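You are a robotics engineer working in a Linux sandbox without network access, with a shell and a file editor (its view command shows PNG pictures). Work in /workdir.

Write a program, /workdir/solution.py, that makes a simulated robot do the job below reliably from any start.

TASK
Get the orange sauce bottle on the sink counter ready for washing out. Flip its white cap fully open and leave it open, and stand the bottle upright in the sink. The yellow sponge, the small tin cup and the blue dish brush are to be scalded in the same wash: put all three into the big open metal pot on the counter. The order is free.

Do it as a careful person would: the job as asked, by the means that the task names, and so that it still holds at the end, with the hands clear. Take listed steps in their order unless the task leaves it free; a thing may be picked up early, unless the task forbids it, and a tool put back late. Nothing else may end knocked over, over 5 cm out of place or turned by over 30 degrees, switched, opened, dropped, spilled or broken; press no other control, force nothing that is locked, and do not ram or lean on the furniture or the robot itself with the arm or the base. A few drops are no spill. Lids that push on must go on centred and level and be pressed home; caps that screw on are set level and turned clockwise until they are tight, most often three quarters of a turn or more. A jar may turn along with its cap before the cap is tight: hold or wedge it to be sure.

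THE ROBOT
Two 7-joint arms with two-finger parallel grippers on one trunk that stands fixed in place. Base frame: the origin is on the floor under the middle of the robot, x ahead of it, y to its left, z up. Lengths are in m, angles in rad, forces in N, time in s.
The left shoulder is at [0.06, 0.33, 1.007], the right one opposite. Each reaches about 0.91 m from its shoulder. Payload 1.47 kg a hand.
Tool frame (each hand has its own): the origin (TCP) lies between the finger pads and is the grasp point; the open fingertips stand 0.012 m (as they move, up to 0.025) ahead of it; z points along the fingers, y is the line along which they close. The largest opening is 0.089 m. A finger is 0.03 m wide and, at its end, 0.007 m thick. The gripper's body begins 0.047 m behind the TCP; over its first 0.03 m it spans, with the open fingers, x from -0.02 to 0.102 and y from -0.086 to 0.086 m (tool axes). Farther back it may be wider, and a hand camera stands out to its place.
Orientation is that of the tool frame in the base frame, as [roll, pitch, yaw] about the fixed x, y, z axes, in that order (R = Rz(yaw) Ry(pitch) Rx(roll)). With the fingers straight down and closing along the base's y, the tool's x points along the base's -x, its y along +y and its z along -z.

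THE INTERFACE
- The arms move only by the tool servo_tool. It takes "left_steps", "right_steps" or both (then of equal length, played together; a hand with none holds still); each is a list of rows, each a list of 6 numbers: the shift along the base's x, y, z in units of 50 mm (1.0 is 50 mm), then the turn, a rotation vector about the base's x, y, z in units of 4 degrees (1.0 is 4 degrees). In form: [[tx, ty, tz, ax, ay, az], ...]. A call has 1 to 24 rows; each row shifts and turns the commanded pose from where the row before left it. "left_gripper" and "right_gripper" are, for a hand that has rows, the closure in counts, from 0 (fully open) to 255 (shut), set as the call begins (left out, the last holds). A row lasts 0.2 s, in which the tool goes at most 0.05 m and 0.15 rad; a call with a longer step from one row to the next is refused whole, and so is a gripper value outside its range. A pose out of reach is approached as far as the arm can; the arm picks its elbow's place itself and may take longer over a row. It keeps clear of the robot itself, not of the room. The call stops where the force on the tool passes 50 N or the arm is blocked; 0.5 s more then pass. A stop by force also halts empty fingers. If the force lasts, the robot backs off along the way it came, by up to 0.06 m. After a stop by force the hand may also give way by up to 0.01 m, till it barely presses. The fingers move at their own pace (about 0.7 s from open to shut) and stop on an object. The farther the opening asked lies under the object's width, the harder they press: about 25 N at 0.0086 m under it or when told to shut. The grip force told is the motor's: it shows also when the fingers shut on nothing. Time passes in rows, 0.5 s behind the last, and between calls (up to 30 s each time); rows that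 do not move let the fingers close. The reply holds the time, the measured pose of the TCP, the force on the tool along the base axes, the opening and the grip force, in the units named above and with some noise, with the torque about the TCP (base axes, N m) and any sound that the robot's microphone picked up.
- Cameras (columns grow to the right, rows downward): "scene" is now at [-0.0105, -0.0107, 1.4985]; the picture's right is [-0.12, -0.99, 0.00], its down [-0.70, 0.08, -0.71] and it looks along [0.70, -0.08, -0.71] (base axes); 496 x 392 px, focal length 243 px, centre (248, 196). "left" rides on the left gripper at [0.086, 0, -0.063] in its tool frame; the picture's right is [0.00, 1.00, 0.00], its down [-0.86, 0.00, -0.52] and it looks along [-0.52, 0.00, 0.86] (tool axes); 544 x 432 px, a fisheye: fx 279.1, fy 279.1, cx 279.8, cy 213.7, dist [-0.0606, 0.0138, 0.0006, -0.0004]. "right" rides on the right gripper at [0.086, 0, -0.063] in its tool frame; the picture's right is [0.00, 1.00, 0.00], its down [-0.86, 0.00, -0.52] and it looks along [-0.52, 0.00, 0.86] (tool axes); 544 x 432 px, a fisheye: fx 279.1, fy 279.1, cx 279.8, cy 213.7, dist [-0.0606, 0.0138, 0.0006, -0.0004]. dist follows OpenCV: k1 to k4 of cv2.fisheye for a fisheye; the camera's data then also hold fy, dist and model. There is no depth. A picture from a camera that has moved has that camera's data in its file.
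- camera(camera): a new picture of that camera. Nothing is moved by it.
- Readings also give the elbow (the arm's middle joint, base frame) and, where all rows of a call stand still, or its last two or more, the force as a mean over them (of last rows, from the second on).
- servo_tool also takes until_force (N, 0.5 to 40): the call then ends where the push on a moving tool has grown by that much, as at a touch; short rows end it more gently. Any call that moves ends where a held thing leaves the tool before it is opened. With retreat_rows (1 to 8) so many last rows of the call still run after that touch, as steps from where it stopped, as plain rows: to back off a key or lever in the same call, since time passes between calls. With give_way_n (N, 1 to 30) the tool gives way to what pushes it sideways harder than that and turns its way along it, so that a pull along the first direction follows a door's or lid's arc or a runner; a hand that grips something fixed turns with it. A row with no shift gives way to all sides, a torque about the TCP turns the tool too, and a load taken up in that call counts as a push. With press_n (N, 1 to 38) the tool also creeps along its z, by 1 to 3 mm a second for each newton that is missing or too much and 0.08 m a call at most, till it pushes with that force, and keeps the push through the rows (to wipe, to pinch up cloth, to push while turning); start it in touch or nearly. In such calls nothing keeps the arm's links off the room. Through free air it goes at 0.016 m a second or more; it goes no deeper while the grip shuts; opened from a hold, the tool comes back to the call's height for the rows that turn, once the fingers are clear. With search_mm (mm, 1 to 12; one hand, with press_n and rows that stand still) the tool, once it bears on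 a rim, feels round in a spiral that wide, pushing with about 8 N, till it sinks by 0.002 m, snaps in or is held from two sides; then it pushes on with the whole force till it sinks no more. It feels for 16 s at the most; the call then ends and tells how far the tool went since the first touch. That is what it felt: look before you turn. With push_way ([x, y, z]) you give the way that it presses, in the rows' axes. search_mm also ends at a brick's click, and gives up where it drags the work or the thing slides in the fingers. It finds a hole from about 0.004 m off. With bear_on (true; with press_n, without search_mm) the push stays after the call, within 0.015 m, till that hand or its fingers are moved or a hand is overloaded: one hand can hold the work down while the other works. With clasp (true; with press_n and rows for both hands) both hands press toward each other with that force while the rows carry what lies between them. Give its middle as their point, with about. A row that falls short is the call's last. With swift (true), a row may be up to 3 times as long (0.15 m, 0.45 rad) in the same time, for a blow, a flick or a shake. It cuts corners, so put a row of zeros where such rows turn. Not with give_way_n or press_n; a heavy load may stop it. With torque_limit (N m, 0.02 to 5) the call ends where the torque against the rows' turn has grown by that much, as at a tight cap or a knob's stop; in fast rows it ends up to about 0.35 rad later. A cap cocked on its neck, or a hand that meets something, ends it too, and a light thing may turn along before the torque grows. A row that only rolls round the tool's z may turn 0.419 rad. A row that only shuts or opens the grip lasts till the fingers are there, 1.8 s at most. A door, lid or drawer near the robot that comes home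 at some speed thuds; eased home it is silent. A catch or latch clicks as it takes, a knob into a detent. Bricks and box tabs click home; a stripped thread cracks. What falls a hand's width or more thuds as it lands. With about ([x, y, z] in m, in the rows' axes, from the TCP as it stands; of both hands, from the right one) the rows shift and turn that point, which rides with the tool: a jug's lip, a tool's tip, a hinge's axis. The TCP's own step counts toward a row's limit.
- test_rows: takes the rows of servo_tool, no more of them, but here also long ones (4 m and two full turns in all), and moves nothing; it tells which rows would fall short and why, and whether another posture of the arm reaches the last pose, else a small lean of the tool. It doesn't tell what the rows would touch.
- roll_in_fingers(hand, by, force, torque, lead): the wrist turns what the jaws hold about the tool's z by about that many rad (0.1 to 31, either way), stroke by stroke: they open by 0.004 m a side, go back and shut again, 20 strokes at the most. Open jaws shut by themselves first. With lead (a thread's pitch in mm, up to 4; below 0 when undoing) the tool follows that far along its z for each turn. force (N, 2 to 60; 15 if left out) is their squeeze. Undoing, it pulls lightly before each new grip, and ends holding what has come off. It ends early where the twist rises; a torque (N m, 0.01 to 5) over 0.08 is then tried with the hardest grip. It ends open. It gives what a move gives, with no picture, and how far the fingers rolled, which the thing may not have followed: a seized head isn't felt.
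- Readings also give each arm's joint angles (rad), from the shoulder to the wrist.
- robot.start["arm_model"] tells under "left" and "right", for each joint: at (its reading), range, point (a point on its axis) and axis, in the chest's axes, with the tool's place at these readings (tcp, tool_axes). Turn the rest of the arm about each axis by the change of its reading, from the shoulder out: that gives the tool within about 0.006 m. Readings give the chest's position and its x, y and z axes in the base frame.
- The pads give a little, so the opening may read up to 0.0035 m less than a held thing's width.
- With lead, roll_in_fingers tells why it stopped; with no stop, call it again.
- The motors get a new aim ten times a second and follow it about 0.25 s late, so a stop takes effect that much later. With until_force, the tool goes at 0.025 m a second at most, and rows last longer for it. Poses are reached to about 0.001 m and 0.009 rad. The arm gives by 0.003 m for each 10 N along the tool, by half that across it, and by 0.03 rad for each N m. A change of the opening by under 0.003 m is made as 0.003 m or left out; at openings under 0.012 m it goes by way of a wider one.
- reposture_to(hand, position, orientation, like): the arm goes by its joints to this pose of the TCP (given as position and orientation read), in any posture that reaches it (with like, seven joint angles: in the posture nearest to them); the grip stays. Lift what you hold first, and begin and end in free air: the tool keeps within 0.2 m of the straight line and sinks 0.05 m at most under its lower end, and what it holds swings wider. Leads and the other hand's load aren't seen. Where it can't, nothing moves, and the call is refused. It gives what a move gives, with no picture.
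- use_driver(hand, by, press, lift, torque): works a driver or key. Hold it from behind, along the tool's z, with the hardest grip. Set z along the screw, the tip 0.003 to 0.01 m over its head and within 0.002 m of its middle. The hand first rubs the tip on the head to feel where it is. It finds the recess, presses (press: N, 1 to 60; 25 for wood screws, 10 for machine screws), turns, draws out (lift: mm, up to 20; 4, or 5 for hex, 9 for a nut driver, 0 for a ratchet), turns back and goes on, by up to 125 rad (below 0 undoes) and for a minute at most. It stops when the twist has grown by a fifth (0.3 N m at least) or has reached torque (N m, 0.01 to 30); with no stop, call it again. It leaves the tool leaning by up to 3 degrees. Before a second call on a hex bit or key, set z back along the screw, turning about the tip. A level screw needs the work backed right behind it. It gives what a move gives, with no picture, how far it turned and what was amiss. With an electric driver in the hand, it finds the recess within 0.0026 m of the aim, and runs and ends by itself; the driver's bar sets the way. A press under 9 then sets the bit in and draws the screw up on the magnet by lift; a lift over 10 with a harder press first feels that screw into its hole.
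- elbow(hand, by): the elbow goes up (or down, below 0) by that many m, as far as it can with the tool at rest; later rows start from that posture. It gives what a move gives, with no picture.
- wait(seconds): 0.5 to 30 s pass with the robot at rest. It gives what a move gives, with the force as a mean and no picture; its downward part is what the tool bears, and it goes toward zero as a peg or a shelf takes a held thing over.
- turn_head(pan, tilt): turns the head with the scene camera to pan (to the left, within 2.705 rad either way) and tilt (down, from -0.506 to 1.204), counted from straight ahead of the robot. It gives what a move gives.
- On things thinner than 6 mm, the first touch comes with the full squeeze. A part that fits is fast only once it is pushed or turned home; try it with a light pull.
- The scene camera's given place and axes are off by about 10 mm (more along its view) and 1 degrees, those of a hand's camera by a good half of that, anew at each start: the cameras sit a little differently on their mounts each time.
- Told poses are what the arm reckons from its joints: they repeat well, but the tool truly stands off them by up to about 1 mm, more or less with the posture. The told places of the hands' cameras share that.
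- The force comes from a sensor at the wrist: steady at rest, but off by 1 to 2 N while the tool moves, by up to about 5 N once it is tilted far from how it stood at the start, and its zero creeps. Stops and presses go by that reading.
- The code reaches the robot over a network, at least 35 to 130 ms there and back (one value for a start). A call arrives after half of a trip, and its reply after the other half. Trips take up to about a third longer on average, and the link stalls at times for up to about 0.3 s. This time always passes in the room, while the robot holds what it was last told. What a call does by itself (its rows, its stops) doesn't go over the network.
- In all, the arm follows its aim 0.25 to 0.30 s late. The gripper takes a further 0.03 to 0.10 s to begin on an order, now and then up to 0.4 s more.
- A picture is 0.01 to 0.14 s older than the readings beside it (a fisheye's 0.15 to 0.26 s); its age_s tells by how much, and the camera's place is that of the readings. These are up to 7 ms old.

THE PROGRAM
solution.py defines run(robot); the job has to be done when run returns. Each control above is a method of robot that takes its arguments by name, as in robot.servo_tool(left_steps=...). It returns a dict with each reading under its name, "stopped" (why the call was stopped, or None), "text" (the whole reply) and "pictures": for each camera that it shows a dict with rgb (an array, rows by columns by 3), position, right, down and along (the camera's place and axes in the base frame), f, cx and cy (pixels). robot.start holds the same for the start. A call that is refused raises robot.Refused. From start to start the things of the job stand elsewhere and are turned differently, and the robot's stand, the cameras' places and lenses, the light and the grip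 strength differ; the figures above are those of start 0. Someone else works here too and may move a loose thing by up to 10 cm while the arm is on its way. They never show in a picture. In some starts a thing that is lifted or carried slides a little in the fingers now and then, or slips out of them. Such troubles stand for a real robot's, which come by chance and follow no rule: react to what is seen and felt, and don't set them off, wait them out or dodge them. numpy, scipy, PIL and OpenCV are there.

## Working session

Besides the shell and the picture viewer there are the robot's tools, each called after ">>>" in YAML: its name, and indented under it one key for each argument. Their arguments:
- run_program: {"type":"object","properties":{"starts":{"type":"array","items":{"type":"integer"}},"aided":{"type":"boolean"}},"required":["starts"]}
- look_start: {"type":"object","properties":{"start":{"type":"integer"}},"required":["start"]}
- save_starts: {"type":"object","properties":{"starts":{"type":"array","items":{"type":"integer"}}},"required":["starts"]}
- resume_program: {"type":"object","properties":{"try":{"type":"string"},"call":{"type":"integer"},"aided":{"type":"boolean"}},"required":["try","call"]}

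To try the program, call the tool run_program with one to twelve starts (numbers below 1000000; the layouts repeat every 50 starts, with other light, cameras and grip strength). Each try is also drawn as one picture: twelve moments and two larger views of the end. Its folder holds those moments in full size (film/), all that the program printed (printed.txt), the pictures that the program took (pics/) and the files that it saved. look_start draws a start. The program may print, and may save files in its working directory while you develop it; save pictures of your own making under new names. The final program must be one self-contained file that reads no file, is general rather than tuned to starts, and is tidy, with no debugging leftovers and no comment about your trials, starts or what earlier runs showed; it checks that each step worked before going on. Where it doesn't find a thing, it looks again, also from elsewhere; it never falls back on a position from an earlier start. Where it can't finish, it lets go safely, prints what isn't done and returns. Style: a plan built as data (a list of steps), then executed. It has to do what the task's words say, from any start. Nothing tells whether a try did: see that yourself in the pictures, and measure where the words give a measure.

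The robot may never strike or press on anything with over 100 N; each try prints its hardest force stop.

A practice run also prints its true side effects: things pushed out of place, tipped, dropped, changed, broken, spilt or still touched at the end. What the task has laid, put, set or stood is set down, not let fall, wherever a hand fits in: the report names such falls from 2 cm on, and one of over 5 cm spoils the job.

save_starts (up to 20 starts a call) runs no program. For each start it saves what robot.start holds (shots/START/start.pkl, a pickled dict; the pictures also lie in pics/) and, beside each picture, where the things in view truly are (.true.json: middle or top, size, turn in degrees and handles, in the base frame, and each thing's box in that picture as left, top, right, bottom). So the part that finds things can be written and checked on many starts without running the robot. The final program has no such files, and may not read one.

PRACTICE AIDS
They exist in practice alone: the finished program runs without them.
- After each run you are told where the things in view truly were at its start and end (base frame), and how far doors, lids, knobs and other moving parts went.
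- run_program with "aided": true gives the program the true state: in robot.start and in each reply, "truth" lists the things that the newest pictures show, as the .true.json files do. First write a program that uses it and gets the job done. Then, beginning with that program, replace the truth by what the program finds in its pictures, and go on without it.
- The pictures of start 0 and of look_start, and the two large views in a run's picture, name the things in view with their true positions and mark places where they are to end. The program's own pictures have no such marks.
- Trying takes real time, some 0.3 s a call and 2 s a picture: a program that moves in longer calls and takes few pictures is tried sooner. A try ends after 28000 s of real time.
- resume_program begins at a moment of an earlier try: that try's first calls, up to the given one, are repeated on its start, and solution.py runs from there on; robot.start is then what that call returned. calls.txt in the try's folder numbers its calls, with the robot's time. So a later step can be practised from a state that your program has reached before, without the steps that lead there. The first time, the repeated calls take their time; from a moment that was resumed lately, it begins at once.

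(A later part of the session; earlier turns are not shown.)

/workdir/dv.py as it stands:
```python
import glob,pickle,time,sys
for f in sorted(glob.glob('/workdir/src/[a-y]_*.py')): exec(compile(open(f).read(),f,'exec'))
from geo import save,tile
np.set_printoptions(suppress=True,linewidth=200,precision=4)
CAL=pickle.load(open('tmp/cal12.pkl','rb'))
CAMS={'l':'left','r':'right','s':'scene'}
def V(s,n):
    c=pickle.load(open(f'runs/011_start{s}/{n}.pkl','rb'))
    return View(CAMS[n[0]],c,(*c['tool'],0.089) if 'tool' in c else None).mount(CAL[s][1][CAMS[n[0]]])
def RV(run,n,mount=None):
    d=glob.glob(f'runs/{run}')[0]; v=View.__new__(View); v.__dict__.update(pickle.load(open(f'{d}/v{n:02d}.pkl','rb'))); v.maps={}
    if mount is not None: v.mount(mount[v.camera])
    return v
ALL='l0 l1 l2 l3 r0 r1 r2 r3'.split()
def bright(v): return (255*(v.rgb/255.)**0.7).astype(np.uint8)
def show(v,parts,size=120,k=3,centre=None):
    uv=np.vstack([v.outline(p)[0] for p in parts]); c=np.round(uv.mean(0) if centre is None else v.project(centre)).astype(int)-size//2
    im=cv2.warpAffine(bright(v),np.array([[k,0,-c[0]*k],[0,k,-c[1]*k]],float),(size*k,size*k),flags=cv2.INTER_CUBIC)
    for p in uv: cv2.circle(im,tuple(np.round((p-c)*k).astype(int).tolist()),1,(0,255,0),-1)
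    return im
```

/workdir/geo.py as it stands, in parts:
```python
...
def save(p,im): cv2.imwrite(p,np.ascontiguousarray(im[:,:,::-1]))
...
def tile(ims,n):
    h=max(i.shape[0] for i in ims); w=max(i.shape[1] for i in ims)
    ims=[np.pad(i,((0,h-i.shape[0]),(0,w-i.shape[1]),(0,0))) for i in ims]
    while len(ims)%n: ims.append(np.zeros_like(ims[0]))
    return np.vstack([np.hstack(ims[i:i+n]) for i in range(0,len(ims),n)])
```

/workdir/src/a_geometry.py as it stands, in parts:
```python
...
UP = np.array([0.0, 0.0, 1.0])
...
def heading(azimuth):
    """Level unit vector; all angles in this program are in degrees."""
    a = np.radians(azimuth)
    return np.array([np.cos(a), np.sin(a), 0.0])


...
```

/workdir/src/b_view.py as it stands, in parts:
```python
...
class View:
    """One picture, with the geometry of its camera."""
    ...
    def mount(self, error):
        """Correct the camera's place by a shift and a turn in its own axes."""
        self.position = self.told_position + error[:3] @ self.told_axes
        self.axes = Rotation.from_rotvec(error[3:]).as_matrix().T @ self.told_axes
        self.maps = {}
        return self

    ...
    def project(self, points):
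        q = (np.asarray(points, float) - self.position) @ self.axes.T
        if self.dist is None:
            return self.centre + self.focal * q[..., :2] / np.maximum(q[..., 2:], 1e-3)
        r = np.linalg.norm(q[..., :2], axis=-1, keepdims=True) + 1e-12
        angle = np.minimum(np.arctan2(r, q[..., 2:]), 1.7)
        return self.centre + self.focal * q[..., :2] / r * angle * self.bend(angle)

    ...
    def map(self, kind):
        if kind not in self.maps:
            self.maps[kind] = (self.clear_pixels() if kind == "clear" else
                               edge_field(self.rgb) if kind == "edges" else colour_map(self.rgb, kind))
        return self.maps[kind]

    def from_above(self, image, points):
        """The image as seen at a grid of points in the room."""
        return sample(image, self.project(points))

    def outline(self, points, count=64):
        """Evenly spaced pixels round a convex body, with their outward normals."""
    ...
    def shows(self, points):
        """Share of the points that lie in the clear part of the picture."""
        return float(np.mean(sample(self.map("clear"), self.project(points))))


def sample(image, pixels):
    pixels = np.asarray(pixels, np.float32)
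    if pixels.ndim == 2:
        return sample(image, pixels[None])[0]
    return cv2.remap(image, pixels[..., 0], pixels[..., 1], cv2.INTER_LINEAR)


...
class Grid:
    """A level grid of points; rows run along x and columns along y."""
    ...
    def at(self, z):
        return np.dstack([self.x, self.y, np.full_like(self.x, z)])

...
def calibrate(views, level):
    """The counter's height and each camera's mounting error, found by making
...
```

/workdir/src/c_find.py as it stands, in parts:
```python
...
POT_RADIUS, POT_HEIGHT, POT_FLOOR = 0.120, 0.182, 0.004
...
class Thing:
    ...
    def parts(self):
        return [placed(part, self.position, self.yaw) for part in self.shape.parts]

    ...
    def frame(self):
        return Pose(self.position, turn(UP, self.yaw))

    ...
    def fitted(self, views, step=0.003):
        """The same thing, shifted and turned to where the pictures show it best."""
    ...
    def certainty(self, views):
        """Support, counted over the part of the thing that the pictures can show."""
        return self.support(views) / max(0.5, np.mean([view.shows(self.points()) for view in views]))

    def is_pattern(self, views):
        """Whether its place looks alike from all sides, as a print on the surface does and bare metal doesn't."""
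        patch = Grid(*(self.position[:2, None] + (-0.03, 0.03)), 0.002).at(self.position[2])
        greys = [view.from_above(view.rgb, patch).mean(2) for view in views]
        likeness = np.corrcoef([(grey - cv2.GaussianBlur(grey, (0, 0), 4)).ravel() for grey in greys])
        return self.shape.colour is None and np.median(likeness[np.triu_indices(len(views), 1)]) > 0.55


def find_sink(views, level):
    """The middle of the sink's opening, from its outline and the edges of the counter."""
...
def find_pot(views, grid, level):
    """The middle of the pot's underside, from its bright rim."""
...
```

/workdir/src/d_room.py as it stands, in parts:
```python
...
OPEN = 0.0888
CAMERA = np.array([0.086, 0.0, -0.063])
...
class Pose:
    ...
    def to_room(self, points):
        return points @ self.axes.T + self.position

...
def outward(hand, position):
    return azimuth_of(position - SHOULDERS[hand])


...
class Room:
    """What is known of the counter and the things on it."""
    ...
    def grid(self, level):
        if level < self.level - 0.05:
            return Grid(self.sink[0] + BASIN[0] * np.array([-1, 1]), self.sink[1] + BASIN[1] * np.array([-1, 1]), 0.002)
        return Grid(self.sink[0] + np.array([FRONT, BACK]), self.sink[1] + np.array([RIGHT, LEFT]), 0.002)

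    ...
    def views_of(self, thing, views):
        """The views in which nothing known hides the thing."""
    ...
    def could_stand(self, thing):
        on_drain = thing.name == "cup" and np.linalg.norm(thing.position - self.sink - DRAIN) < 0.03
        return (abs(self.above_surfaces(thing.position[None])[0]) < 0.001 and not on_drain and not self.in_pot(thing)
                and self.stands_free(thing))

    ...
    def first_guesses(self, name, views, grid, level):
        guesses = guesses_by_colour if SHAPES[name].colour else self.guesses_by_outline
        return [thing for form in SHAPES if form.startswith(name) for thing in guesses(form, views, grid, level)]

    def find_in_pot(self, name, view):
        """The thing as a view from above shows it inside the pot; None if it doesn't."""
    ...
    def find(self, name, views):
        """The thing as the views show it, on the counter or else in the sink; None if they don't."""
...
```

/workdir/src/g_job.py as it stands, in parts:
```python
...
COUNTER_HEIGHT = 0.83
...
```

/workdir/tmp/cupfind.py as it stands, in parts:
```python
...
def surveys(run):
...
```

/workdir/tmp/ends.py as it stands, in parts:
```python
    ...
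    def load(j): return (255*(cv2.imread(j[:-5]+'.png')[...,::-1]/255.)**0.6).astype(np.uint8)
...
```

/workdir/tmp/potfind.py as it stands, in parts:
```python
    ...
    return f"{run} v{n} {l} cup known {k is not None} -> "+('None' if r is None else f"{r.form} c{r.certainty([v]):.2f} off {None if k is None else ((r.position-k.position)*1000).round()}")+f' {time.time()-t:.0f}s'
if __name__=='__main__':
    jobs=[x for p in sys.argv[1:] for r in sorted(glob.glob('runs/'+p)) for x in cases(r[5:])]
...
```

View /workdir/tmp/a.png

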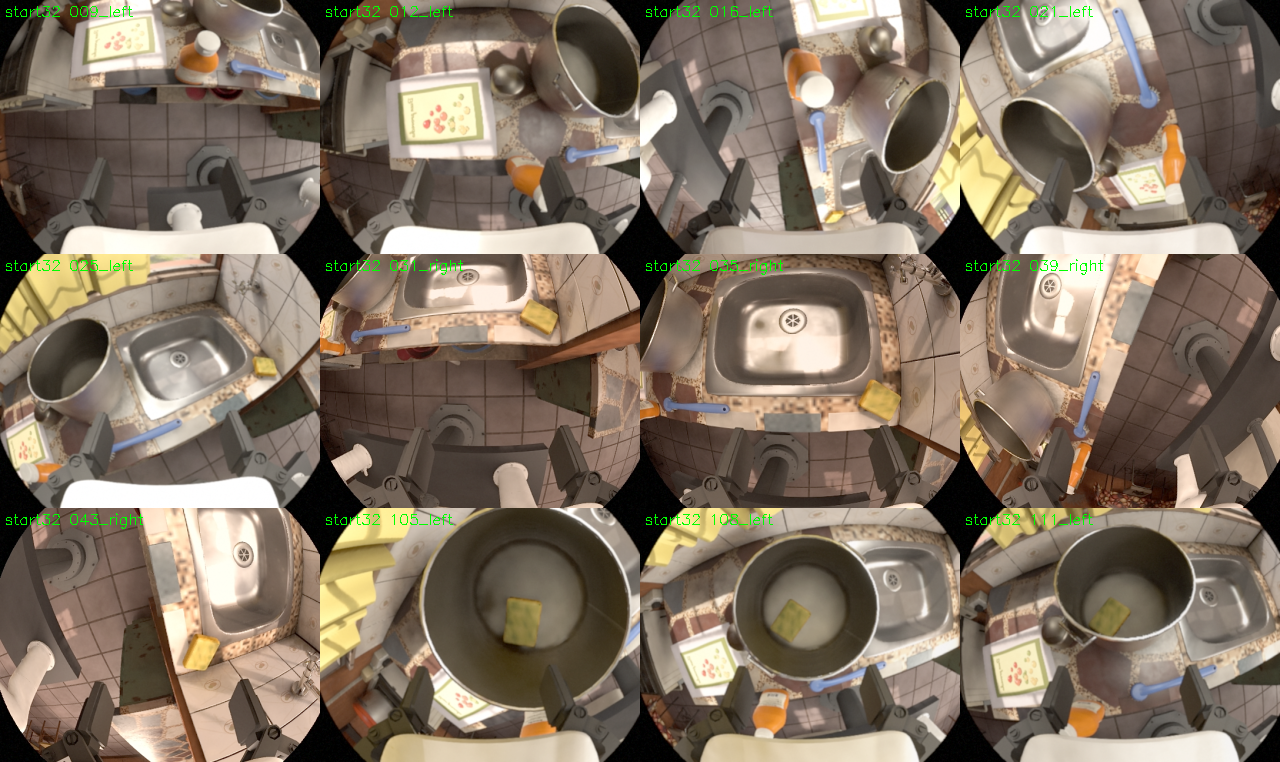

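View /workdir/tmp/b.png

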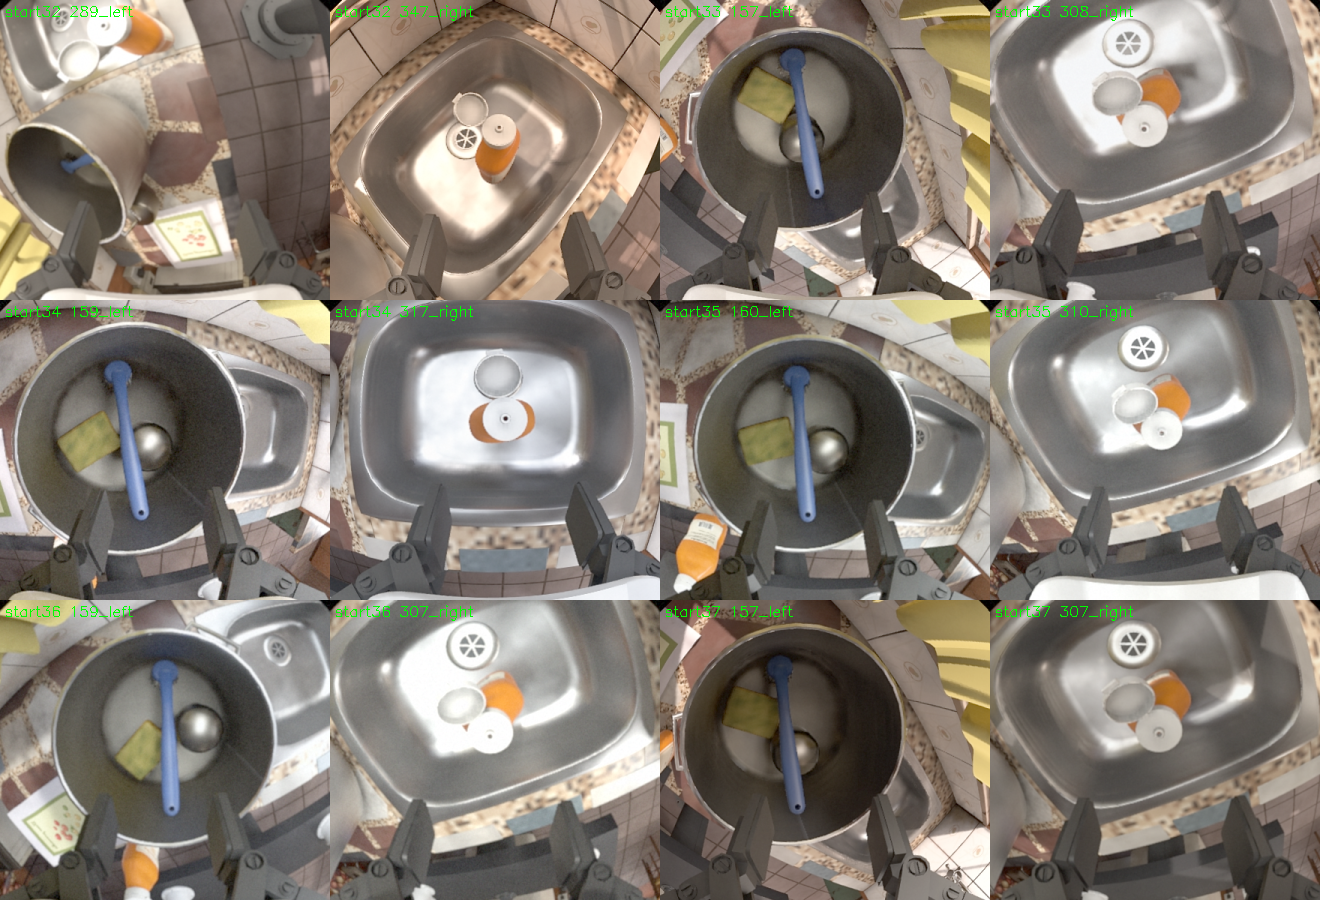

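View /workdir/tmp/c.png

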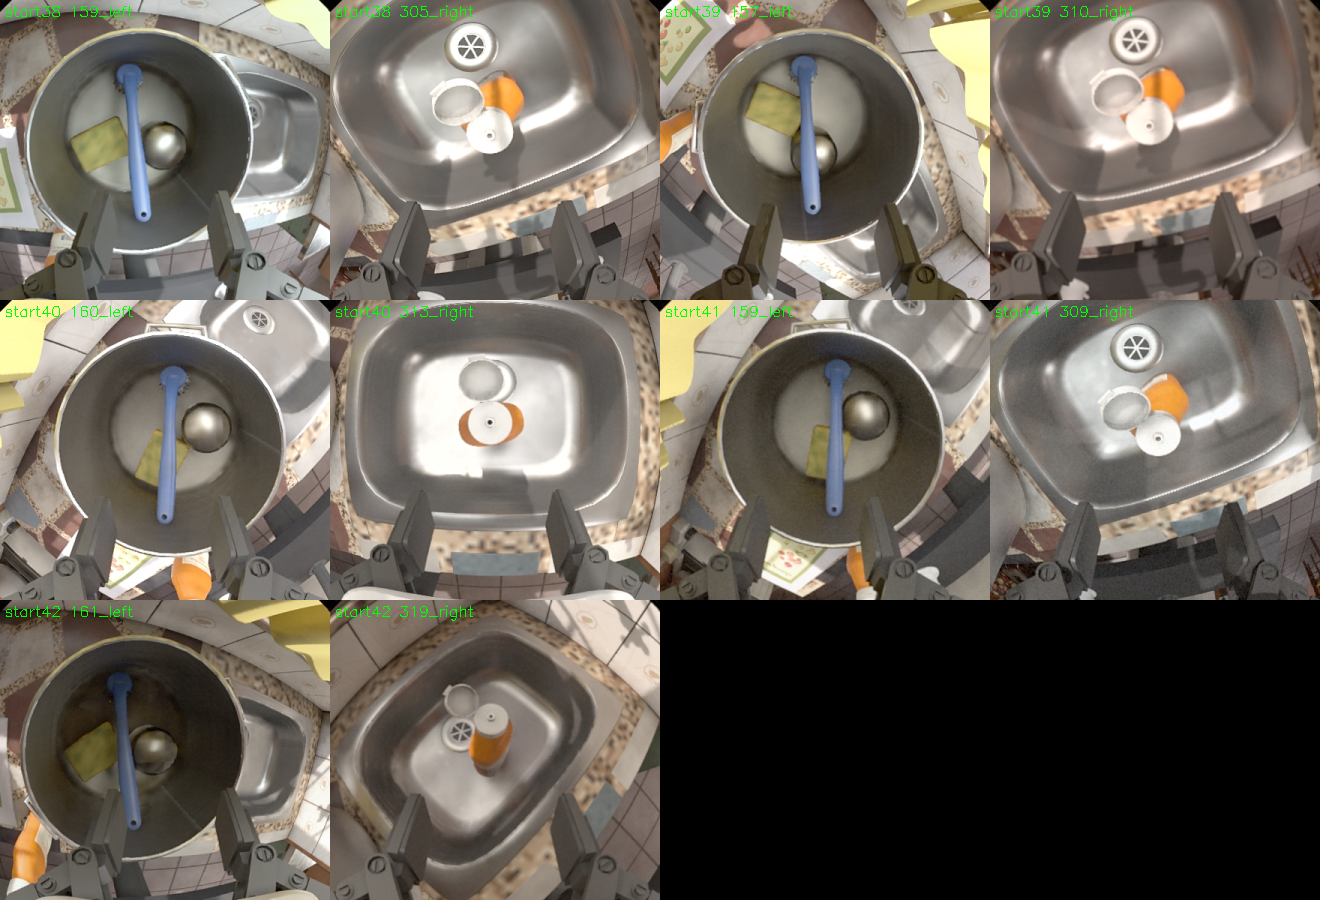

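```bash
cd /workdir && cat > tmp/pv.py <<'E'
import os,sys,re,json; sys.path.insert(0,'/workdir'); os.environ['OMP_NUM_THREADS']=os.environ['OPENBLAS_NUM_THREADS']='1'
from dv import *
cv2.setNumThreads(1)
CAMAX=np.array([[0,1,0],[-0.857,0,-0.515],[-0.515,0,0.857]])
def PV(path,mounts=None,width=OPEN):
    d=json.load(open(path[:-4]+'.json')); d['rgb']=cv2.imread(path)[...,::-1]; cam=path[:-4].split('_')[-1]
    A=np.array([d[k] for k in('right','down','along')]); R=Rotation.from_matrix(A.T@CAMAX).as_matrix()
    v=View(cam,d,(np.array(d['position'])-R@CAMERA,R,width)); v.name=path.split('/')[-1][:-4]
    return v.mount(mounts[cam]) if mounts else v
def pics(run): return [p for p in sorted(glob.glob(f'runs/{run}/pics/*.png'),key=lambda p:int(p.split('/')[-1].split('_')[0])) if not p.split('/')[-1].startswith('000')]
def first(run):
    f=f'tmp/first_{run}.pkl'; P=pics(run)
    if os.path.exists(f): sink,mounts,pot=pickle.load(open(f,'rb'))
    else:
        views=[PV(p) for p in P[:9]]; level,mounts=calibrate(views,COUNTER_HEIGHT); sink=find_sink(views,level)
        pot=find_pot(views,Room(sink).grid(level),level); pickle.dump((sink,mounts,pot),open(f,'wb'))
    views=[PV(p,mounts) for p in P[:9]]; room=Room(sink); room.pot=pot; room.handles=130
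    return room,mounts,views
E
cat > tmp/t3.py <<'E'
from pv import *
run='028_start32'; room,m,views=first(run); print(room.sink,room.pot,m)
for n in('bottle','brush','sponge'):
    room.things[n]=room.find(n,views); print(room.things[n])
print('cup',room.find('cup',views))
out=[]
for th in room.first_guesses('cup',views,room.grid(room.level),room.level):
    sh=room.views_of(th,views)
    if len(sh)>=2 and room.could_stand(th):
        th=th.fitted(sh,0.005); sh=room.views_of(th,views)
        if len(sh)>=2: out.append((th.certainty(sh),th,[(v.name,round(th.certainty([v]),2)) for v in sh],th.is_pattern(sh),room.could_stand(th)))
out.sort(key=lambda e:-e[0])
for e in out[:8]: print(round(e[0],2),e[1].form,e[1].position,*e[2:])
room.things['sponge']=replace(room.things['sponge'],position=room.pot+0.055*heading(outward('left',room.pot)+135)+POT_FLOOR*UP)
ims=[]
for n in('108_left','111_left'):
    v=PV(f'runs/{run}/pics/{n}.png',m); t=room.find_in_pot('cup',v); print(n,t,t and t.certainty([v]),t and t.position-room.pot)
    if t: ims.append(show(v,t.parts(),140,3))
th=[e[1] for e in out if e[1].position[1]>room.pot[1]+0.1][0]
for v in room.views_of(th,views): ims.append(show(v,th.parts(),105,4))
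save('tmp/a.png',tile(ims,3))
E
cd tmp && python3 -c "import os; os.chdir('/workdir'); import sys; sys.path.insert(0,'tmp'); exec(open('tmp/t3.py').read())"
```

```text
[ 0.768  -0.176   0.8308] [0.7764 0.1858 0.8308] {'left': array([-0.0015, -0.0017, -0.0121, -0.012 ,  0.004 ,  0.0095]), 'right': array([-0.0021, -0.0072,  0.0005,  0.0036, -0.0113,  0.0098])}
Thing(form='bottle', position=array([0.5356, 0.3282, 0.8308]), yaw=np.float64(-11.352312807344418), lid_angle=0.0)
Thing(form='brush', position=array([0.5611, 0.096 , 0.8308]), yaw=np.float64(89.84534243868268), lid_angle=0.0)
Thing(form='sponge', position=array([ 0.5819, -0.3934,  0.8308]), yaw=np.float64(-118.82003308146324), lid_angle=0.0)
cup None
0.42 cup, on its side [ 0.5363 -0.2887  0.8308] [('016_left', np.float64(0.36)), ('025_left', np.float64(0.5)), ('031_right', np.float64(0.54)), ('035_right', np.float64(-0.0)), ('039_right', np.float64(0.79)), ('043_right', np.float64(0.46))] True True
0.4 cup, on its side [0.7814 0.4674 0.8308] [('009_left', np.float64(0.41)), ('012_left', np.float64(0.16)), ('016_left', np.float64(0.6)), ('021_left', np.float64(0.43)), ('025_left', np.float64(0.47))] False True
0.4 cup, on its side [0.6371 0.4706 0.8308] [('009_left', np.float64(0.61)), ('012_left', np.float64(0.34)), ('021_left', np.float64(0.45)), ('025_left', np.float64(0.17))] True True
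0.4 cup [0.7399 0.3664 0.8308] [('009_left', np.float64(0.28)), ('012_left', np.float64(0.57)), ('016_left', np.float64(0.43)), ('021_left', np.float64(0.36)), ('025_left', np.float64(0.35))] False True
0.4 cup, on its side [0.6631 0.473  0.8308] [('009_left', np.float64(0.52)), ('012_left', np.float64(0.41)), ('021_left', np.float64(0.29)), ('025_left', np.float64(0.36))] True True
0.38 cup, mouth up [0.8998 0.0863 0.8308] [('031_right', 0.49), ('035_right', np.float64(0.35)), ('039_right', np.float64(0.35))] True True
0.37 cup, on its side [0.663  0.4569 0.8308] [('009_left', np.float64(0.47)), ('012_left', np.float64(0.36)), ('021_left', np.float64(0.32)), ('025_left', np.float64(0.35))] True True
0.36 cup, mouth up [0.7928 0.4785 0.8308] [('009_left', np.float64(0.43)), ('012_left', np.float64(0.35)), ('016_left', np.float64(0.48)), ('021_left', np.float64(0.31)), ('025_left', np.float64(0.31))] False True
108_left Thing(form='cup, on its side', position=array([0.7078, 0.1791, 0.8348]), yaw=np.float64(-137.89164445845518), lid_angle=0.0) 0.591554198534942 [-0.0686 -0.0067  0.004 ]
111_left None None None
```

View /workdir/tmp/a.png

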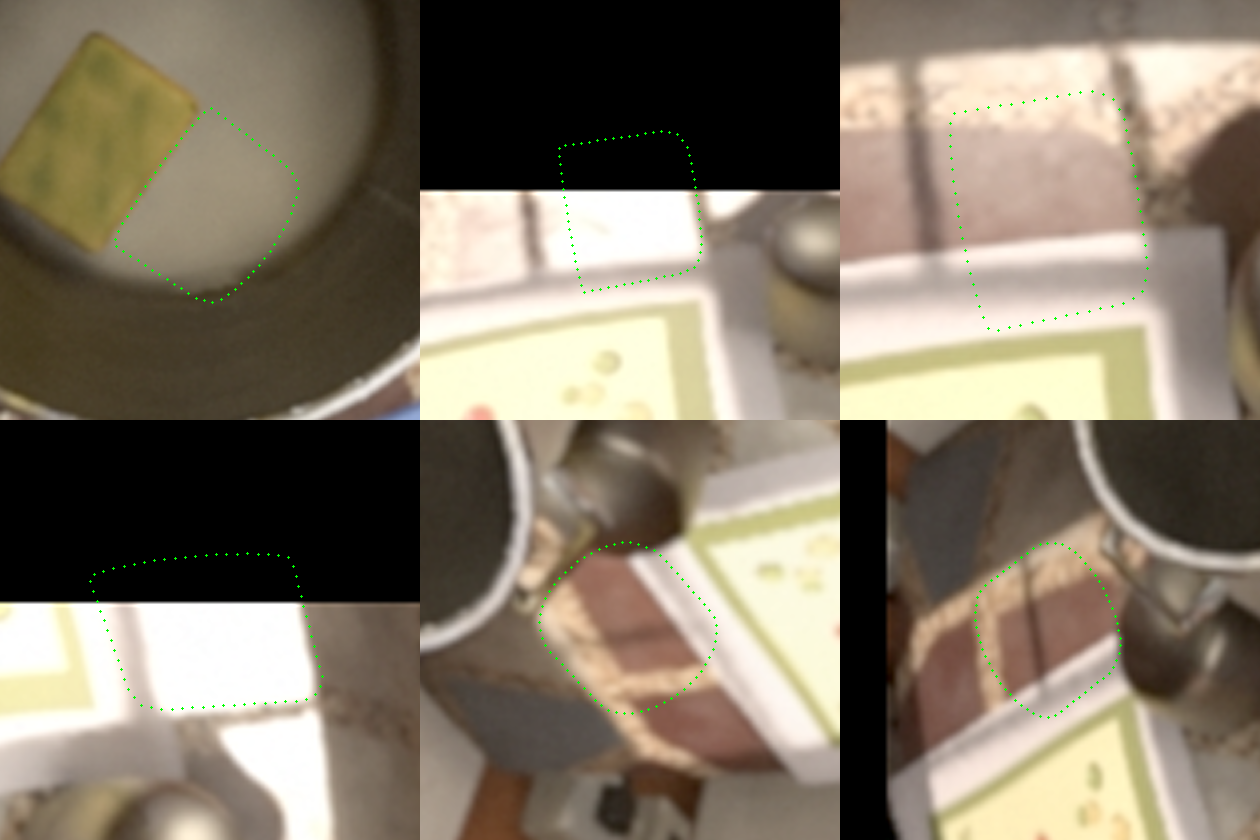

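```bash
cd /workdir && cat tmp/potfind.py | head -50; cat > tmp/t4.py <<'E'
import sys; sys.path.insert(0,'/workdir/tmp')
from pv import *
import multiprocessing as mp
def one(run):
    room,m,views=first(run)
    for n in('bottle','brush','sponge'): room.things[n]=room.find(n,views)
    out=[]
    for th in room.first_guesses('cup',views,room.grid(room.level),room.level):
        sh=room.views_of(th,views)
        if len(sh)>=2 and room.could_stand(th):
            th=th.fitted(sh,0.005); sh=room.views_of(th,views)
            if len(sh)>=2 and room.could_stand(th): out.append((th.certainty(sh),th.form,th.position,th.yaw,len(sh),th.is_pattern(sh)))
    pickle.dump((out,{n:(t.form,t.position,t.yaw) for n,t in room.things.items()}),open(f'tmp/cand_{run}.pkl','wb'))
    up=[e for e in out if e[1]=='cup' and not e[5]]; b=max(up,key=lambda e:e[0])
    far=[e for e in out if np.linalg.norm(e[2]-b[2])>0.04 and not e[5]]
    f=lambda form:max([e[0] for e in far if e[1]==form],default=0)
    return f"{run} cup {b[0]:.2f} n{b[4]} {(b[2]-room.sink)[:2].round(3)} | false dn {f('cup'):.2f} up {f('cup, mouth up'):.2f} side {f('cup, on its side'):.2f} | "+' '.join(f"{n[:2]} {t.certainty(room.views_of(t,views)):.2f}" for n,t in room.things.items())
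if __name__=='__main__':
    with mp.Pool(2) as P:
        for s in P.imap(one,[r[5:] for r in sorted(glob.glob('runs/02[678]*'))]): print(s,flush=True)
E
timeout 575 python3 tmp/t4.py 2>&1 | grep -v Warn
```

```text
import sys; sys.path.insert(0,'/workdir/tmp')
from cupfind import *
def cases(run):
    L=open(f'runs/{run}/log.txt').read().split('\n'); room=surveys(run)[0][2]; things={}; out=[]
    for l in L:
        if l.startswith('  view'): last=int(l.split()[1])
        if l.startswith('SET'): v=nums(l); things[l.split()[1]]=Thing(l.split()[1],v[:3],v[3])
        if l.startswith('INPOT') and l.split()[1] in('cup','sponge'):
            out.append((run,last,room,{k:t for k,t in things.items() if room.in_pot(t)},l))
    return out
def two(a):
    run,n,room,things,l=a; room.things=things; v=RV(run,n); t=time.time(); r=room.find_in_pot('cup',v)
    k=things.get('cup')
    return f"{run} v{n} {l} cup known {k is not None} -> "+('None' if r is None else f"{r.form} c{r.certainty([v]):.2f} off {None if k is None else ((r.position-k.position)*1000).round()}")+f' {time.time()-t:.0f}s'
if __name__=='__main__':
    jobs=[x for p in sys.argv[1:] for r in sorted(glob.glob('runs/'+p)) for x in cases(r[5:])]
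    with mp.Pool(2) as P:
        for s in P.imap(two,jobs): print(s,flush=True)
026_start20 cup 0.51 n5 [-0.028  0.541] | false dn 0.30 up 0.00 side 0.00 | bo 0.69 br 0.62 sp 0.72
026_start21 cup 0.69 n3 [-0.025  0.543] | false dn 0.00 up 0.00 side 0.00 | bo 0.70 br 0.62 sp 0.67
026_start22 cup 0.47 n5 [-0.026  0.543] | false dn 0.26 up 0.00 side 0.00 | bo 0.70 br 0.61 sp 0.80
026_start23 cup 0.64 n3 [-0.028  0.543] | false dn 0.36 up 0.00 side 0.00 | bo 0.75 br 0.60 sp 0.68
026_start24 cup 0.58 n4 [-0.029  0.543] | false dn 0.00 up 0.00 side 0.35 | bo 0.75 br 0.57 sp 0.72
026_start25 cup 0.62 n4 [-0.028  0.544] | false dn 0.31 up 0.00 side 0.00 | bo 0.71 br 0.61 sp 0.75
027_start26 cup 0.59 n5 [-0.026  0.542] | false dn 0.37 up 0.37 side 0.00 | bo 0.80 br 0.44 sp 0.69
027_start27 cup 0.60 n5 [-0.028  0.542] | false dn 0.00 up 0.28 side 0.24 | bo 0.75 br 0.55 sp 0.73
027_start28 cup 0.59 n4 [-0.026  0.542] | false dn 0.37 up 0.35 side 0.43 | bo 0.74 br 0.61 sp 0.69
027_start29 cup 0.43 n5 [-0.026  0.541] | false dn 0.21 up 0.24 side 0.36 | bo 0.77 br 0.62 sp 0.65
027_start30 cup 0.55 n5 [-0.029  0.545] | false dn 0.34 up 0.38 side 0.00 | bo 0.66 br 0.56 sp 0.66
027_start31 cup 0.59 n5 [-0.027  0.541] | false dn 0.27 up 0.00 side 0.00 | bo 0.75 br 0.58 sp 0.74
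028_start32 cup 0.40 n5 [-0.028  0.542] | false dn 0.35 up 0.36 side 0.40 | bo 0.67 br 0.33 sp 0.47
028_start33 cup 0.58 n5 [-0.027  0.543] | false dn 0.36 up 0.00 side 0.00 | bo 0.77 br 0.49 sp 0.77
028_start34 cup 0.61 n6 [-0.028  0.544] | false dn 0.33 up 0.31 side 0.00 | bo 0.70 br 0.64 sp 0.78
028_start35 cup 0.52 n5 [-0.028  0.541] | false dn 0.37 up 0.28 side 0.00 | bo 0.76 br 0.69 sp 0.77
028_start36 cup 0.61 n5 [-0.027  0.541] | false dn 0.29 up 0.00 side 0.00 | bo 0.65 br 0.64 sp 0.75
  c /= stddev[:, None]
  c /= stddev[None, :]
028_start37 cup 0.56 n5 [-0.028  0.543] | false dn 0.32 up 0.00 side 0.31 | bo 0.76 br 0.46 sp 0.72
028_start38 cup 0.55 n5 [-0.029  0.541] | false dn 0.00 up 0.00 side 0.00 | bo 0.69 br 0.70 sp 0.69
028_start39 cup 0.62 n3 [-0.027  0.544] | false dn 0.42 up 0.34 side 0.00 | bo 0.79 br 0.55 sp 0.73
028_start40 cup 0.56 n4 [-0.028  0.544] | false dn 0.22 up 0.25 side 0.41 | bo 0.74 br 0.61 sp 0.73
028_start41 cup 0.56 n4 [-0.029  0.541] | false dn 0.36 up 0.00 side 0.00 | bo 0.73 br 0.62 sp 0.72
028_start42 cup 0.52 n5 [-0.029  0.542] | false dn 0.46 up 0.37 side 0.53 | bo 0.75 br 0.56 sp 0.73
```

```bash
cd /workdir && cat > tmp/t5.py <<'E'
# collect cup candidates (true and false) over all recorded surveys
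import sys; sys.path.insert(0,'/workdir/tmp')
from pv import *
from cupfind import surveys
import multiprocessing as mp
def old_jobs():
    out=[]; seen=set()
    for p in('022*','021*','025*','024*','023*'):
        for r in sorted(glob.glob('runs/'+p)):
            s=r.split('_')[-1]
            for k,x in enumerate(surveys(r[5:])):
                if k==0 and s in seen: continue
                if k>0 and p not in('023*','024*'): continue
                out.append(x)
            seen.add(s)
    return out
def load(key):
    run,last=key
    if last is None:
        room,m,views=first(run); c,things=pickle.load(open(f'tmp/cand_{run}.pkl','rb'))
        room.things={n:Thing(*t) for n,t in things.items()}
        return room,views,None
    _,_,room,m,old=[x for x in surveys(run) if x[1]==last][0]
    return room,[RV(run,n,m) for n in range(last-8,last+1)],old
def one(key):
    f=f'tmp/cands/{key[0]}_{key[1]}.pkl'
    if os.path.exists(f): return key
    room,views,old=load(key); out=[]
    if key[1] is None: out=[e[:4] for e in pickle.load(open(f'tmp/cand_{key[0]}.pkl','rb'))[0]]; old=room.sink+(-0.0275,0.5425,0)
    else:
      for th in room.first_guesses('cup',views,room.grid(room.level),room.level):
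        sh=room.views_of(th,views)
        if len(sh)>=2 and room.could_stand(th):
            th=th.fitted(sh,0.005); sh=room.views_of(th,views)
            if len(sh)>=2 and room.could_stand(th): out.append((th.certainty(sh),th.form,th.position,th.yaw))
    pickle.dump((key,out,old),open(f,'wb')); return key
if __name__=='__main__':
    os.makedirs('tmp/cands',exist_ok=True)
    keys=[(r[5:],None) for r in sorted(glob.glob('runs/02[678]*'))]+[(x[0],x[1]) for x in old_jobs()]
    print(len(keys),flush=True)
    with mp.Pool(2) as P: list(P.imap(one,keys))
E
timeout 575 python3 tmp/t5.py 2>&1 | tail -3; ls tmp/cands | wc -l; grep -h "CONFIRM cup" runs/02[1-5]*/log.txt | sed 's/.*cert//; s/np.float64//g' | tr -d '[](),' | awk 'NF==2{print $1,$2}' | sort -n | awk '{a[NR]=$0} END{print NR; for(i=1;i<=8;i++)printf "%s | ",a[i]; print a[int(NR/2)]}'
```

```text
96
96
59
0.34 0.11 | 0.35 0.06 | 0.36 0.07 | 0.39 0.27 | 0.52 0.13 | 0.57 0.6 | 0.62 0.6 | 0.62 0.65 | 0.73 0.59
```

```bash
cd /workdir && cat > tmp/t6.py <<'E'
import sys; sys.path.insert(0,'/workdir/tmp')
from t5 import *
def likeness(th,views,half,sig=4):
    patch=Grid(*(th.position[:2,None]+(-half,half)),0.002).at(th.position[2])
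    G=[v.from_above(v.rgb,patch).mean(2) for v in views]; M=[v.from_above(v.map('clear'),patch)>0.99 for v in views]
    H=[g-cv2.GaussianBlur(g,(0,0),sig) for g in G]; out=[]
    for i in range(len(views)):
        for j in range(i):
            m=cv2.erode((M[i]&M[j]).astype(np.uint8),np.ones((5,5),np.uint8))>0
            if m.sum()>100: a,b=H[i][m],H[j][m]; out.append((a@b+1)/np.sqrt((a@a+1)*(b@b+1)))
    return np.median(out) if out else 0.0
def feats(th,sh):
    P=th.parts()[0]; F=[]
    for v in sh:
        px,nr=v.outline(P); c=px.mean(0); clear=sample(v.map('clear'),px)>0.5
        inner=np.vstack([c+(px-c)*k for k in(0.3,0.55,0.8)]); ok=sample(v.map('clear'),inner)>0.5
        if ok.sum()<10: continue
        rgb=sample(v.rgb,inner).astype(float)[ok]; g=rgb.mean(1)
        E=np.linalg.norm(sample(v.map('edges'),inner),axis=1)[ok]
        out=sample(v.rgb,px+3*nr).astype(float).mean(1); inn=sample(v.rgb,px-3*nr).astype(float).mean(1)
        F.append([np.median(g)/np.median(v.rgb[v.map('clear')>0]),np.median((rgb.max(1)-rgb.min(1))/(rgb.max(1)+1)),np.mean(np.clip(np.log((out+8)/(inn+8)),-.3,.3)[clear]),E.mean(),np.median((rgb[:,1]-rgb[:,2])/(g+1)),np.median((rgb[:,0]-rgb[:,1])/(g+1))])
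    return np.r_[np.median(F,0)] if F else np.zeros(6)
def two(f):
    key,out,old=pickle.load(open(f,'rb')); room,views,_=load(key); rows=[]
    for c,form,p,yaw in out:
        if c<0.25: continue
        th=Thing(form,p,yaw); sh=room.views_of(th,views)
        d=9 if old is None else np.linalg.norm((p-old)[:2])
        rows.append((key,form,p-room.sink,d,c,len(sh),likeness(th,sh,0.03),likeness(th,sh,0.05),*feats(th,sh)))
    return rows
if __name__=='__main__':
    with mp.Pool(2) as P: R=sum(P.map(two,sorted(glob.glob('tmp/cands/*.pkl'))),[])
    pickle.dump(R,open('tmp/feat.pkl','wb'))
E
timeout 575 python3 tmp/t6.py 2>&1 | tail -3; cat > tmp/t7.py <<'E'
import pickle,numpy as np
np.set_printoptions(suppress=True,linewidth=200,precision=2)
R=pickle.load(open('tmp/feat.pkl','rb')); keys=sorted({r[0] for r in R},key=str)
names='cert n like3 like5 bright sat polar Ein g-b r-g'.split(); T=[];F=[];T2=[]
for k in keys:
    rows=[r for r in R if r[0]==k]; firsts=k[1] in(None,9)
    if firsts:
        t=[r for r in rows if np.linalg.norm(r[2][:2]-(-0.0275,0.5425))<0.008 and r[1]=='cup']
        T.append(max(t,key=lambda r:r[4])[4:]); F+=[r[4:] for r in rows if np.linalg.norm(r[2][:2]-(-0.0275,0.5425))>0.05]
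    elif k[0].startswith('024'):
        t=[r for r in rows if r[3]<0.004]
        if t: b=max(t,key=lambda r:r[4]); T2.append(b[4:]); print(k,b[1],np.array(b[4:]))
T,F=np.array(T),np.array(F); print(len(T),len(F),names)
for q in(0,5,50,95,100): print('T',q,np.percentile(T,q,0))
G=F[(F[:,0]>0.33)&(F[:,2]<0.6)]; print(len(G))
for q in(0,5,50,95,100): print('F',q,np.percentile(G,q,0))
print(G[np.argsort(-G[:,0])[:10]]); print(T[np.argsort(T[:,0])[:5]])
E
python3 tmp/t7.py
```

```text
('024_start1', 27) cup [ 0.59  5.   -0.03  0.07  1.21  0.3   0.19  0.59  0.18  0.16]
('024_start10', 27) cup [ 0.56  5.    0.02  0.26  0.85  0.36 -0.04  0.57  0.23  0.22]
('024_start11', 27) cup, mouth up [0.83 2.   0.43 0.44 0.32 0.51 0.18 0.51 0.33 0.34]
('024_start12', 27) cup [0.61 3.   0.21 0.31 1.11 0.2  0.08 0.61 0.13 0.09]
('024_start2', 27) cup, mouth up [ 0.87  6.   -0.04  0.03  0.86  0.25  0.26  0.5   0.16  0.08]
('024_start3', 27) cup, on its side [0.77 2.   0.12 0.53 0.58 0.33 0.07 0.55 0.19 0.21]
('024_start4', 27) cup [ 0.69  3.   -0.04  0.14  0.93  0.2  -0.03  0.55  0.1   0.12]
('024_start5', 27) cup, on its side [0.77 4.   0.13 0.25 1.12 0.23 0.07 0.61 0.13 0.11]
55 836 ['cert', 'n', 'like3', 'like5', 'bright', 'sat', 'polar', 'Ein', 'g-b', 'r-g']
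T 0 [ 0.4   3.   -0.12 -0.01  0.76  0.15 -0.17  0.48  0.06  0.05]
T 5 [ 0.47  3.   -0.07  0.02  0.82  0.17 -0.12  0.52  0.09  0.07]
T 50 [0.56 5.   0.03 0.11 1.04 0.29 0.03 0.56 0.17 0.15]
T 95 [0.64 6.   0.28 0.46 1.27 0.42 0.08 0.61 0.25 0.24]
T 100 [0.69 6.   0.38 0.52 1.47 0.45 0.16 0.61 0.29 0.31]
43
F 0 [ 0.33  2.   -0.06 -0.17  0.33  0.12 -0.15  0.3  -0.01  0.  ]
F 5 [ 0.34  2.    0.1   0.2   0.49  0.13 -0.13  0.32  0.03  0.  ]
F 50 [0.37 4.   0.43 0.59 1.65 0.33 0.02 0.44 0.12 0.31]
F 95 [0.42 5.9  0.57 0.85 3.51 0.49 0.18 0.53 0.22 0.5 ]
F 100 [0.44 6.   0.59 0.91 3.65 0.5  0.19 0.56 0.29 0.54]
[[ 0.44  4.    0.57  0.76  1.65  0.43  0.07  0.47  0.15  0.43]
 [ 0.43  5.    0.36  0.52  1.75  0.32 -0.11  0.49  0.1   0.27]
 [ 0.42  4.    0.4   0.48  3.57  0.13 -0.13  0.48  0.13  0.  ]
 [ 0.41  2.    0.11  0.78  0.64  0.3   0.14  0.39  0.03  0.35]
 [ 0.41  2.    0.35  0.47  0.49  0.45  0.15  0.37  0.15  0.45]
 [ 0.4   5.    0.47  0.56  2.37  0.26 -0.07  0.52  0.11  0.2 ]
 [ 0.4   5.    0.59  0.67  2.5   0.47 -0.04  0.53  0.18  0.47]
 [ 0.4   5.    0.52  0.6   2.08  0.14  0.01  0.54  0.03  0.12]
 [ 0.38  3.    0.5   0.8   0.55  0.49  0.19  0.35  0.19  0.47]
 [ 0.38  4.    0.42  0.68  0.84  0.42  0.06  0.4   0.21  0.33]]
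[[ 0.4   5.   -0.03  0.08  0.95  0.38  0.03  0.59  0.24  0.21]
 [ 0.43  5.    0.02  0.16  0.76  0.4   0.07  0.54  0.23  0.24]
 [ 0.45  5.   -0.04  0.1   1.26  0.28  0.04  0.58  0.15  0.14]
 [ 0.47  5.    0.11  0.12  1.05  0.24  0.05  0.59  0.13  0.11]
 [ 0.49  5.    0.03  0.1   0.88  0.21  0.07  0.58  0.11  0.1 ]]
```

```bash
cd /workdir && cat >> tmp/t7.py <<'E'
print('-----'); A=np.vstack([T,T2])
for col in(2,3):
  for w in(0.2,0.3,0.4,0.5,0.6):
    t=np.sort(A[:,0]-w*A[:,col]); f=np.sort(F[:,0]-w*F[:,col])[::-1]; print(names[col],w,t[:5],f[:8])
s=F[:,0]-0.35*F[:,3]; print(F[np.argsort(-s)[:8]])
E
python3 tmp/t7.py | sed -n '/-----/,$p'
```

```text
-----
like3 0.2 [0.4  0.43 0.45 0.46 0.46] [0.46 0.43 0.39 0.37 0.37 0.37 0.37 0.36]
like3 0.3 [0.41 0.43 0.43 0.44 0.45] [0.38 0.38 0.37 0.35 0.34 0.34 0.34 0.32]
like3 0.4 [0.41 0.41 0.41 0.42 0.43] [0.39 0.37 0.34 0.33 0.32 0.31 0.29 0.28]
like3 0.5 [0.37 0.38 0.4  0.41 0.42] [0.39 0.35 0.33 0.32 0.31 0.3  0.28 0.26]
like3 0.6 [0.34 0.35 0.36 0.39 0.41] [0.4  0.34 0.33 0.31 0.3  0.29 0.27 0.24]
like5 0.2 [0.38 0.4  0.42 0.43 0.45] [0.46 0.42 0.41 0.38 0.38 0.37 0.37 0.36]
like5 0.3 [0.37 0.38 0.38 0.42 0.42] [0.39 0.39 0.37 0.36 0.33 0.32 0.3  0.29]
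like5 0.4 [0.33 0.37 0.37 0.37 0.38] [0.41 0.4  0.33 0.3  0.27 0.24 0.23 0.23]
like5 0.5 [0.28 0.32 0.33 0.35 0.35] [0.43 0.41 0.29 0.28 0.19 0.19 0.18 0.18]
like5 0.6 [0.24 0.26 0.29 0.31 0.32] [0.44 0.42 0.26 0.25 0.17 0.16 0.14 0.13]
[[ 0.34  4.    0.17 -0.17  1.43  0.17 -0.    0.47 -0.01  0.16]
 [ 0.36  3.   -0.06 -0.1   2.07  0.34  0.18  0.43  0.29  0.1 ]
 [ 0.5   5.    0.63  0.41  1.79  0.36 -0.12  0.48  0.1   0.36]
 [ 0.64  2.    0.91  0.92  2.43  0.35 -0.15  0.36  0.33  0.09]
 [ 0.37  2.    0.24  0.18  0.33  0.47 -0.01  0.5   0.17  0.5 ]
 [ 0.61  2.    0.91  0.94  2.38  0.37  0.11  0.36  0.34  0.07]
 [ 0.5   5.    0.8   0.67  2.01  0.26  0.07  0.47  0.25  0.02]
 [ 0.52  4.    0.79  0.76  2.28  0.25 -0.11  0.43  0.25  0.03]]
```

```bash
cd /workdir && cat > tmp/t8.py <<'E'
import sys; sys.path.insert(0,'/workdir/tmp')
from pv import *
from cupfind import surveys,nums
import multiprocessing as mp
def cases():
    out=[]
    for r in sorted(glob.glob('runs/02[678]*')):
        run=r[5:]; room,m,_=first(run); k=0
        for p in pics(run):
            if 'left' in p:
                d=json.load(open(p[:-4]+'.json')); c=np.array(d['position']); a=np.array(d['along'])
                if np.linalg.norm((c-room.pot)[:2])<0.2 and c[2]>1.1 and int(p.split('/')[-1][:3])>70: out.append((run,p))
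    for r in sorted(glob.glob('runs/02[2-5]*')):
        L=open(r+'/log.txt').read().split('\n'); done=set()
        for l in L:
            if l.startswith('  view'): last=int(l.split()[1])
            if l.startswith('INPOT') and l.split()[1] in('cup','sponge') and last not in done: done.add(last); out.append((r[5:],last))
    return out
def get(a):
    run,p=a
    if isinstance(p,str): room,m,_=first(run); v=PV(p,m)
    else: room=surveys(run)[0][2]; v=RV(run,p); v.name=str(p)
    room.things={}; return room,v
def one(a):
    room,v=get(a); floor=room.pot+POT_FLOOR*UP; span=np.array([-POT_RADIUS,POT_RADIUS]); grid=Grid(floor[0]+span,floor[1]+span,0.002); rows=[]
    if v.map('blue')[100:330,150:400].mean()>0.01: return a,rows
    for th in room.first_guesses('cup',[v],grid,floor[2]):
        th=th.fitted([v],0.005)
        if np.linalg.norm(th.position-floor)<POT_RADIUS-0.035: rows.append((th.certainty([v]),th.form,th.position,th.yaw))
    return a,rows
if __name__=='__main__':
    C=cases(); print(len(C))
    with mp.Pool(2) as P: pickle.dump(P.map(one,C),open('tmp/potc.pkl','wb'))
E
timeout 575 python3 tmp/t8.py 2>&1 | tail -3
```

```text
234
```

```bash
cd /workdir && cat > tmp/t9.py <<'E'
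import sys; sys.path.insert(0,'/workdir/tmp')
from t5 import *
rows={'brush':[],'sponge':[],'bottle':[]}
for f in sorted(glob.glob('tmp/cands/*.pkl')):
    key=pickle.load(open(f,'rb'))[0]
    if key[1] not in(None,9): continue
    room,views,_=load(key)
    for n in rows:
        t=room.things[n]; pts={'brush':[(x,0,0.03) for x in np.linspace(-0.02,0.1,12)],'sponge':[(x,y,0.026) for x in(-.03,-.01,.01,.03) for y in(-.015,0,.015)],'bottle':[(0,y,z) for y in(-.01,0,.01) for z in(.135,.145)]}[n]
        P=t.frame().to_room(np.array(pts))
        for v in room.views_of(t,views):
            if v.shows(P)>0.99:
                hsv=cv2.cvtColor(sample(v.rgb,v.project(P)).astype(np.float32)[None]/255,cv2.COLOR_RGB2HSV)[0]
                rows[n].append((*np.median(hsv,0),t.certainty([v]),int(key[0].split('start')[1])))
np.set_printoptions(precision=2)
for n,r in rows.items():
    r=np.array(r); print(n,len(r))
    for q in(0,2,10,50,90,98,100): print('  ',q,np.percentile(r,q,0)[:4])
    print(r[np.argsort(r[:,1])[:6]])
E
timeout 500 python3 tmp/t9.py
```

```text
brush 312
   0 [120.     0.03   0.3    0.13]
   2 [219.84   0.28   0.34   0.25]
   10 [221.5    0.37   0.44   0.32]
   50 [223.28   0.48   0.59   0.63]
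   90 [225.26   0.56   0.75   0.73]
   98 [228.21   0.6    0.88   0.76]
   100 [231.27   0.61   1.     0.79]
[[120.     0.03   0.87   0.15  15.  ]
 [131.54   0.03   1.     0.13  62.  ]
 [213.33   0.06   0.88   0.29   3.  ]
 [208.79   0.11   0.71   0.28  25.  ]
 [146.36   0.22   0.59   0.33 153.  ]
 [224.09   0.23   0.82   0.27  24.  ]]
sponge 199
   0 [38.68  0.52  0.19  0.4 ]
   2 [42.82  0.54  0.27  0.49]
   10 [45.12  0.57  0.34  0.61]
   50 [48.56  0.62  0.58  0.73]
   90 [52.7   0.67  0.81  0.8 ]
   98 [57.06  0.71  0.96  0.83]
   100 [60.69  0.74  1.    0.86]
[[ 60.     0.52   0.8    0.73  20.  ]
 [ 60.     0.52   0.72   0.73  20.  ]
 [ 57.06   0.53   0.57   0.76 251.  ]
 [ 53.68   0.53   0.54   0.7  251.  ]
 [ 60.69   0.54   0.64   0.65  20.  ]
 [ 57.12   0.54   0.44   0.69 251.  ]]
bottle 230
   0 [13.61  0.01  0.19  0.45]
   2 [19.28  0.12  0.25  0.55]
   10 [21.29  0.57  0.3   0.61]
   50 [24.52  0.84  0.64  0.71]
   90 [27.24  0.93  0.91  0.81]
   98 [32.3   0.96  1.    0.86]
   100 [140.65   0.97   1.     0.9 ]
[[ 17.74   0.01   0.84   0.64  34.  ]
 [ 13.61   0.03   0.86   0.81   6.  ]
 [ 21.51   0.03   0.94   0.77  34.  ]
 [ 37.14   0.11   0.91   0.73 156.  ]
 [ 36.76   0.12   1.     0.81 161.  ]
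 [ 22.5    0.13   0.62   0.6   35.  ]]
```

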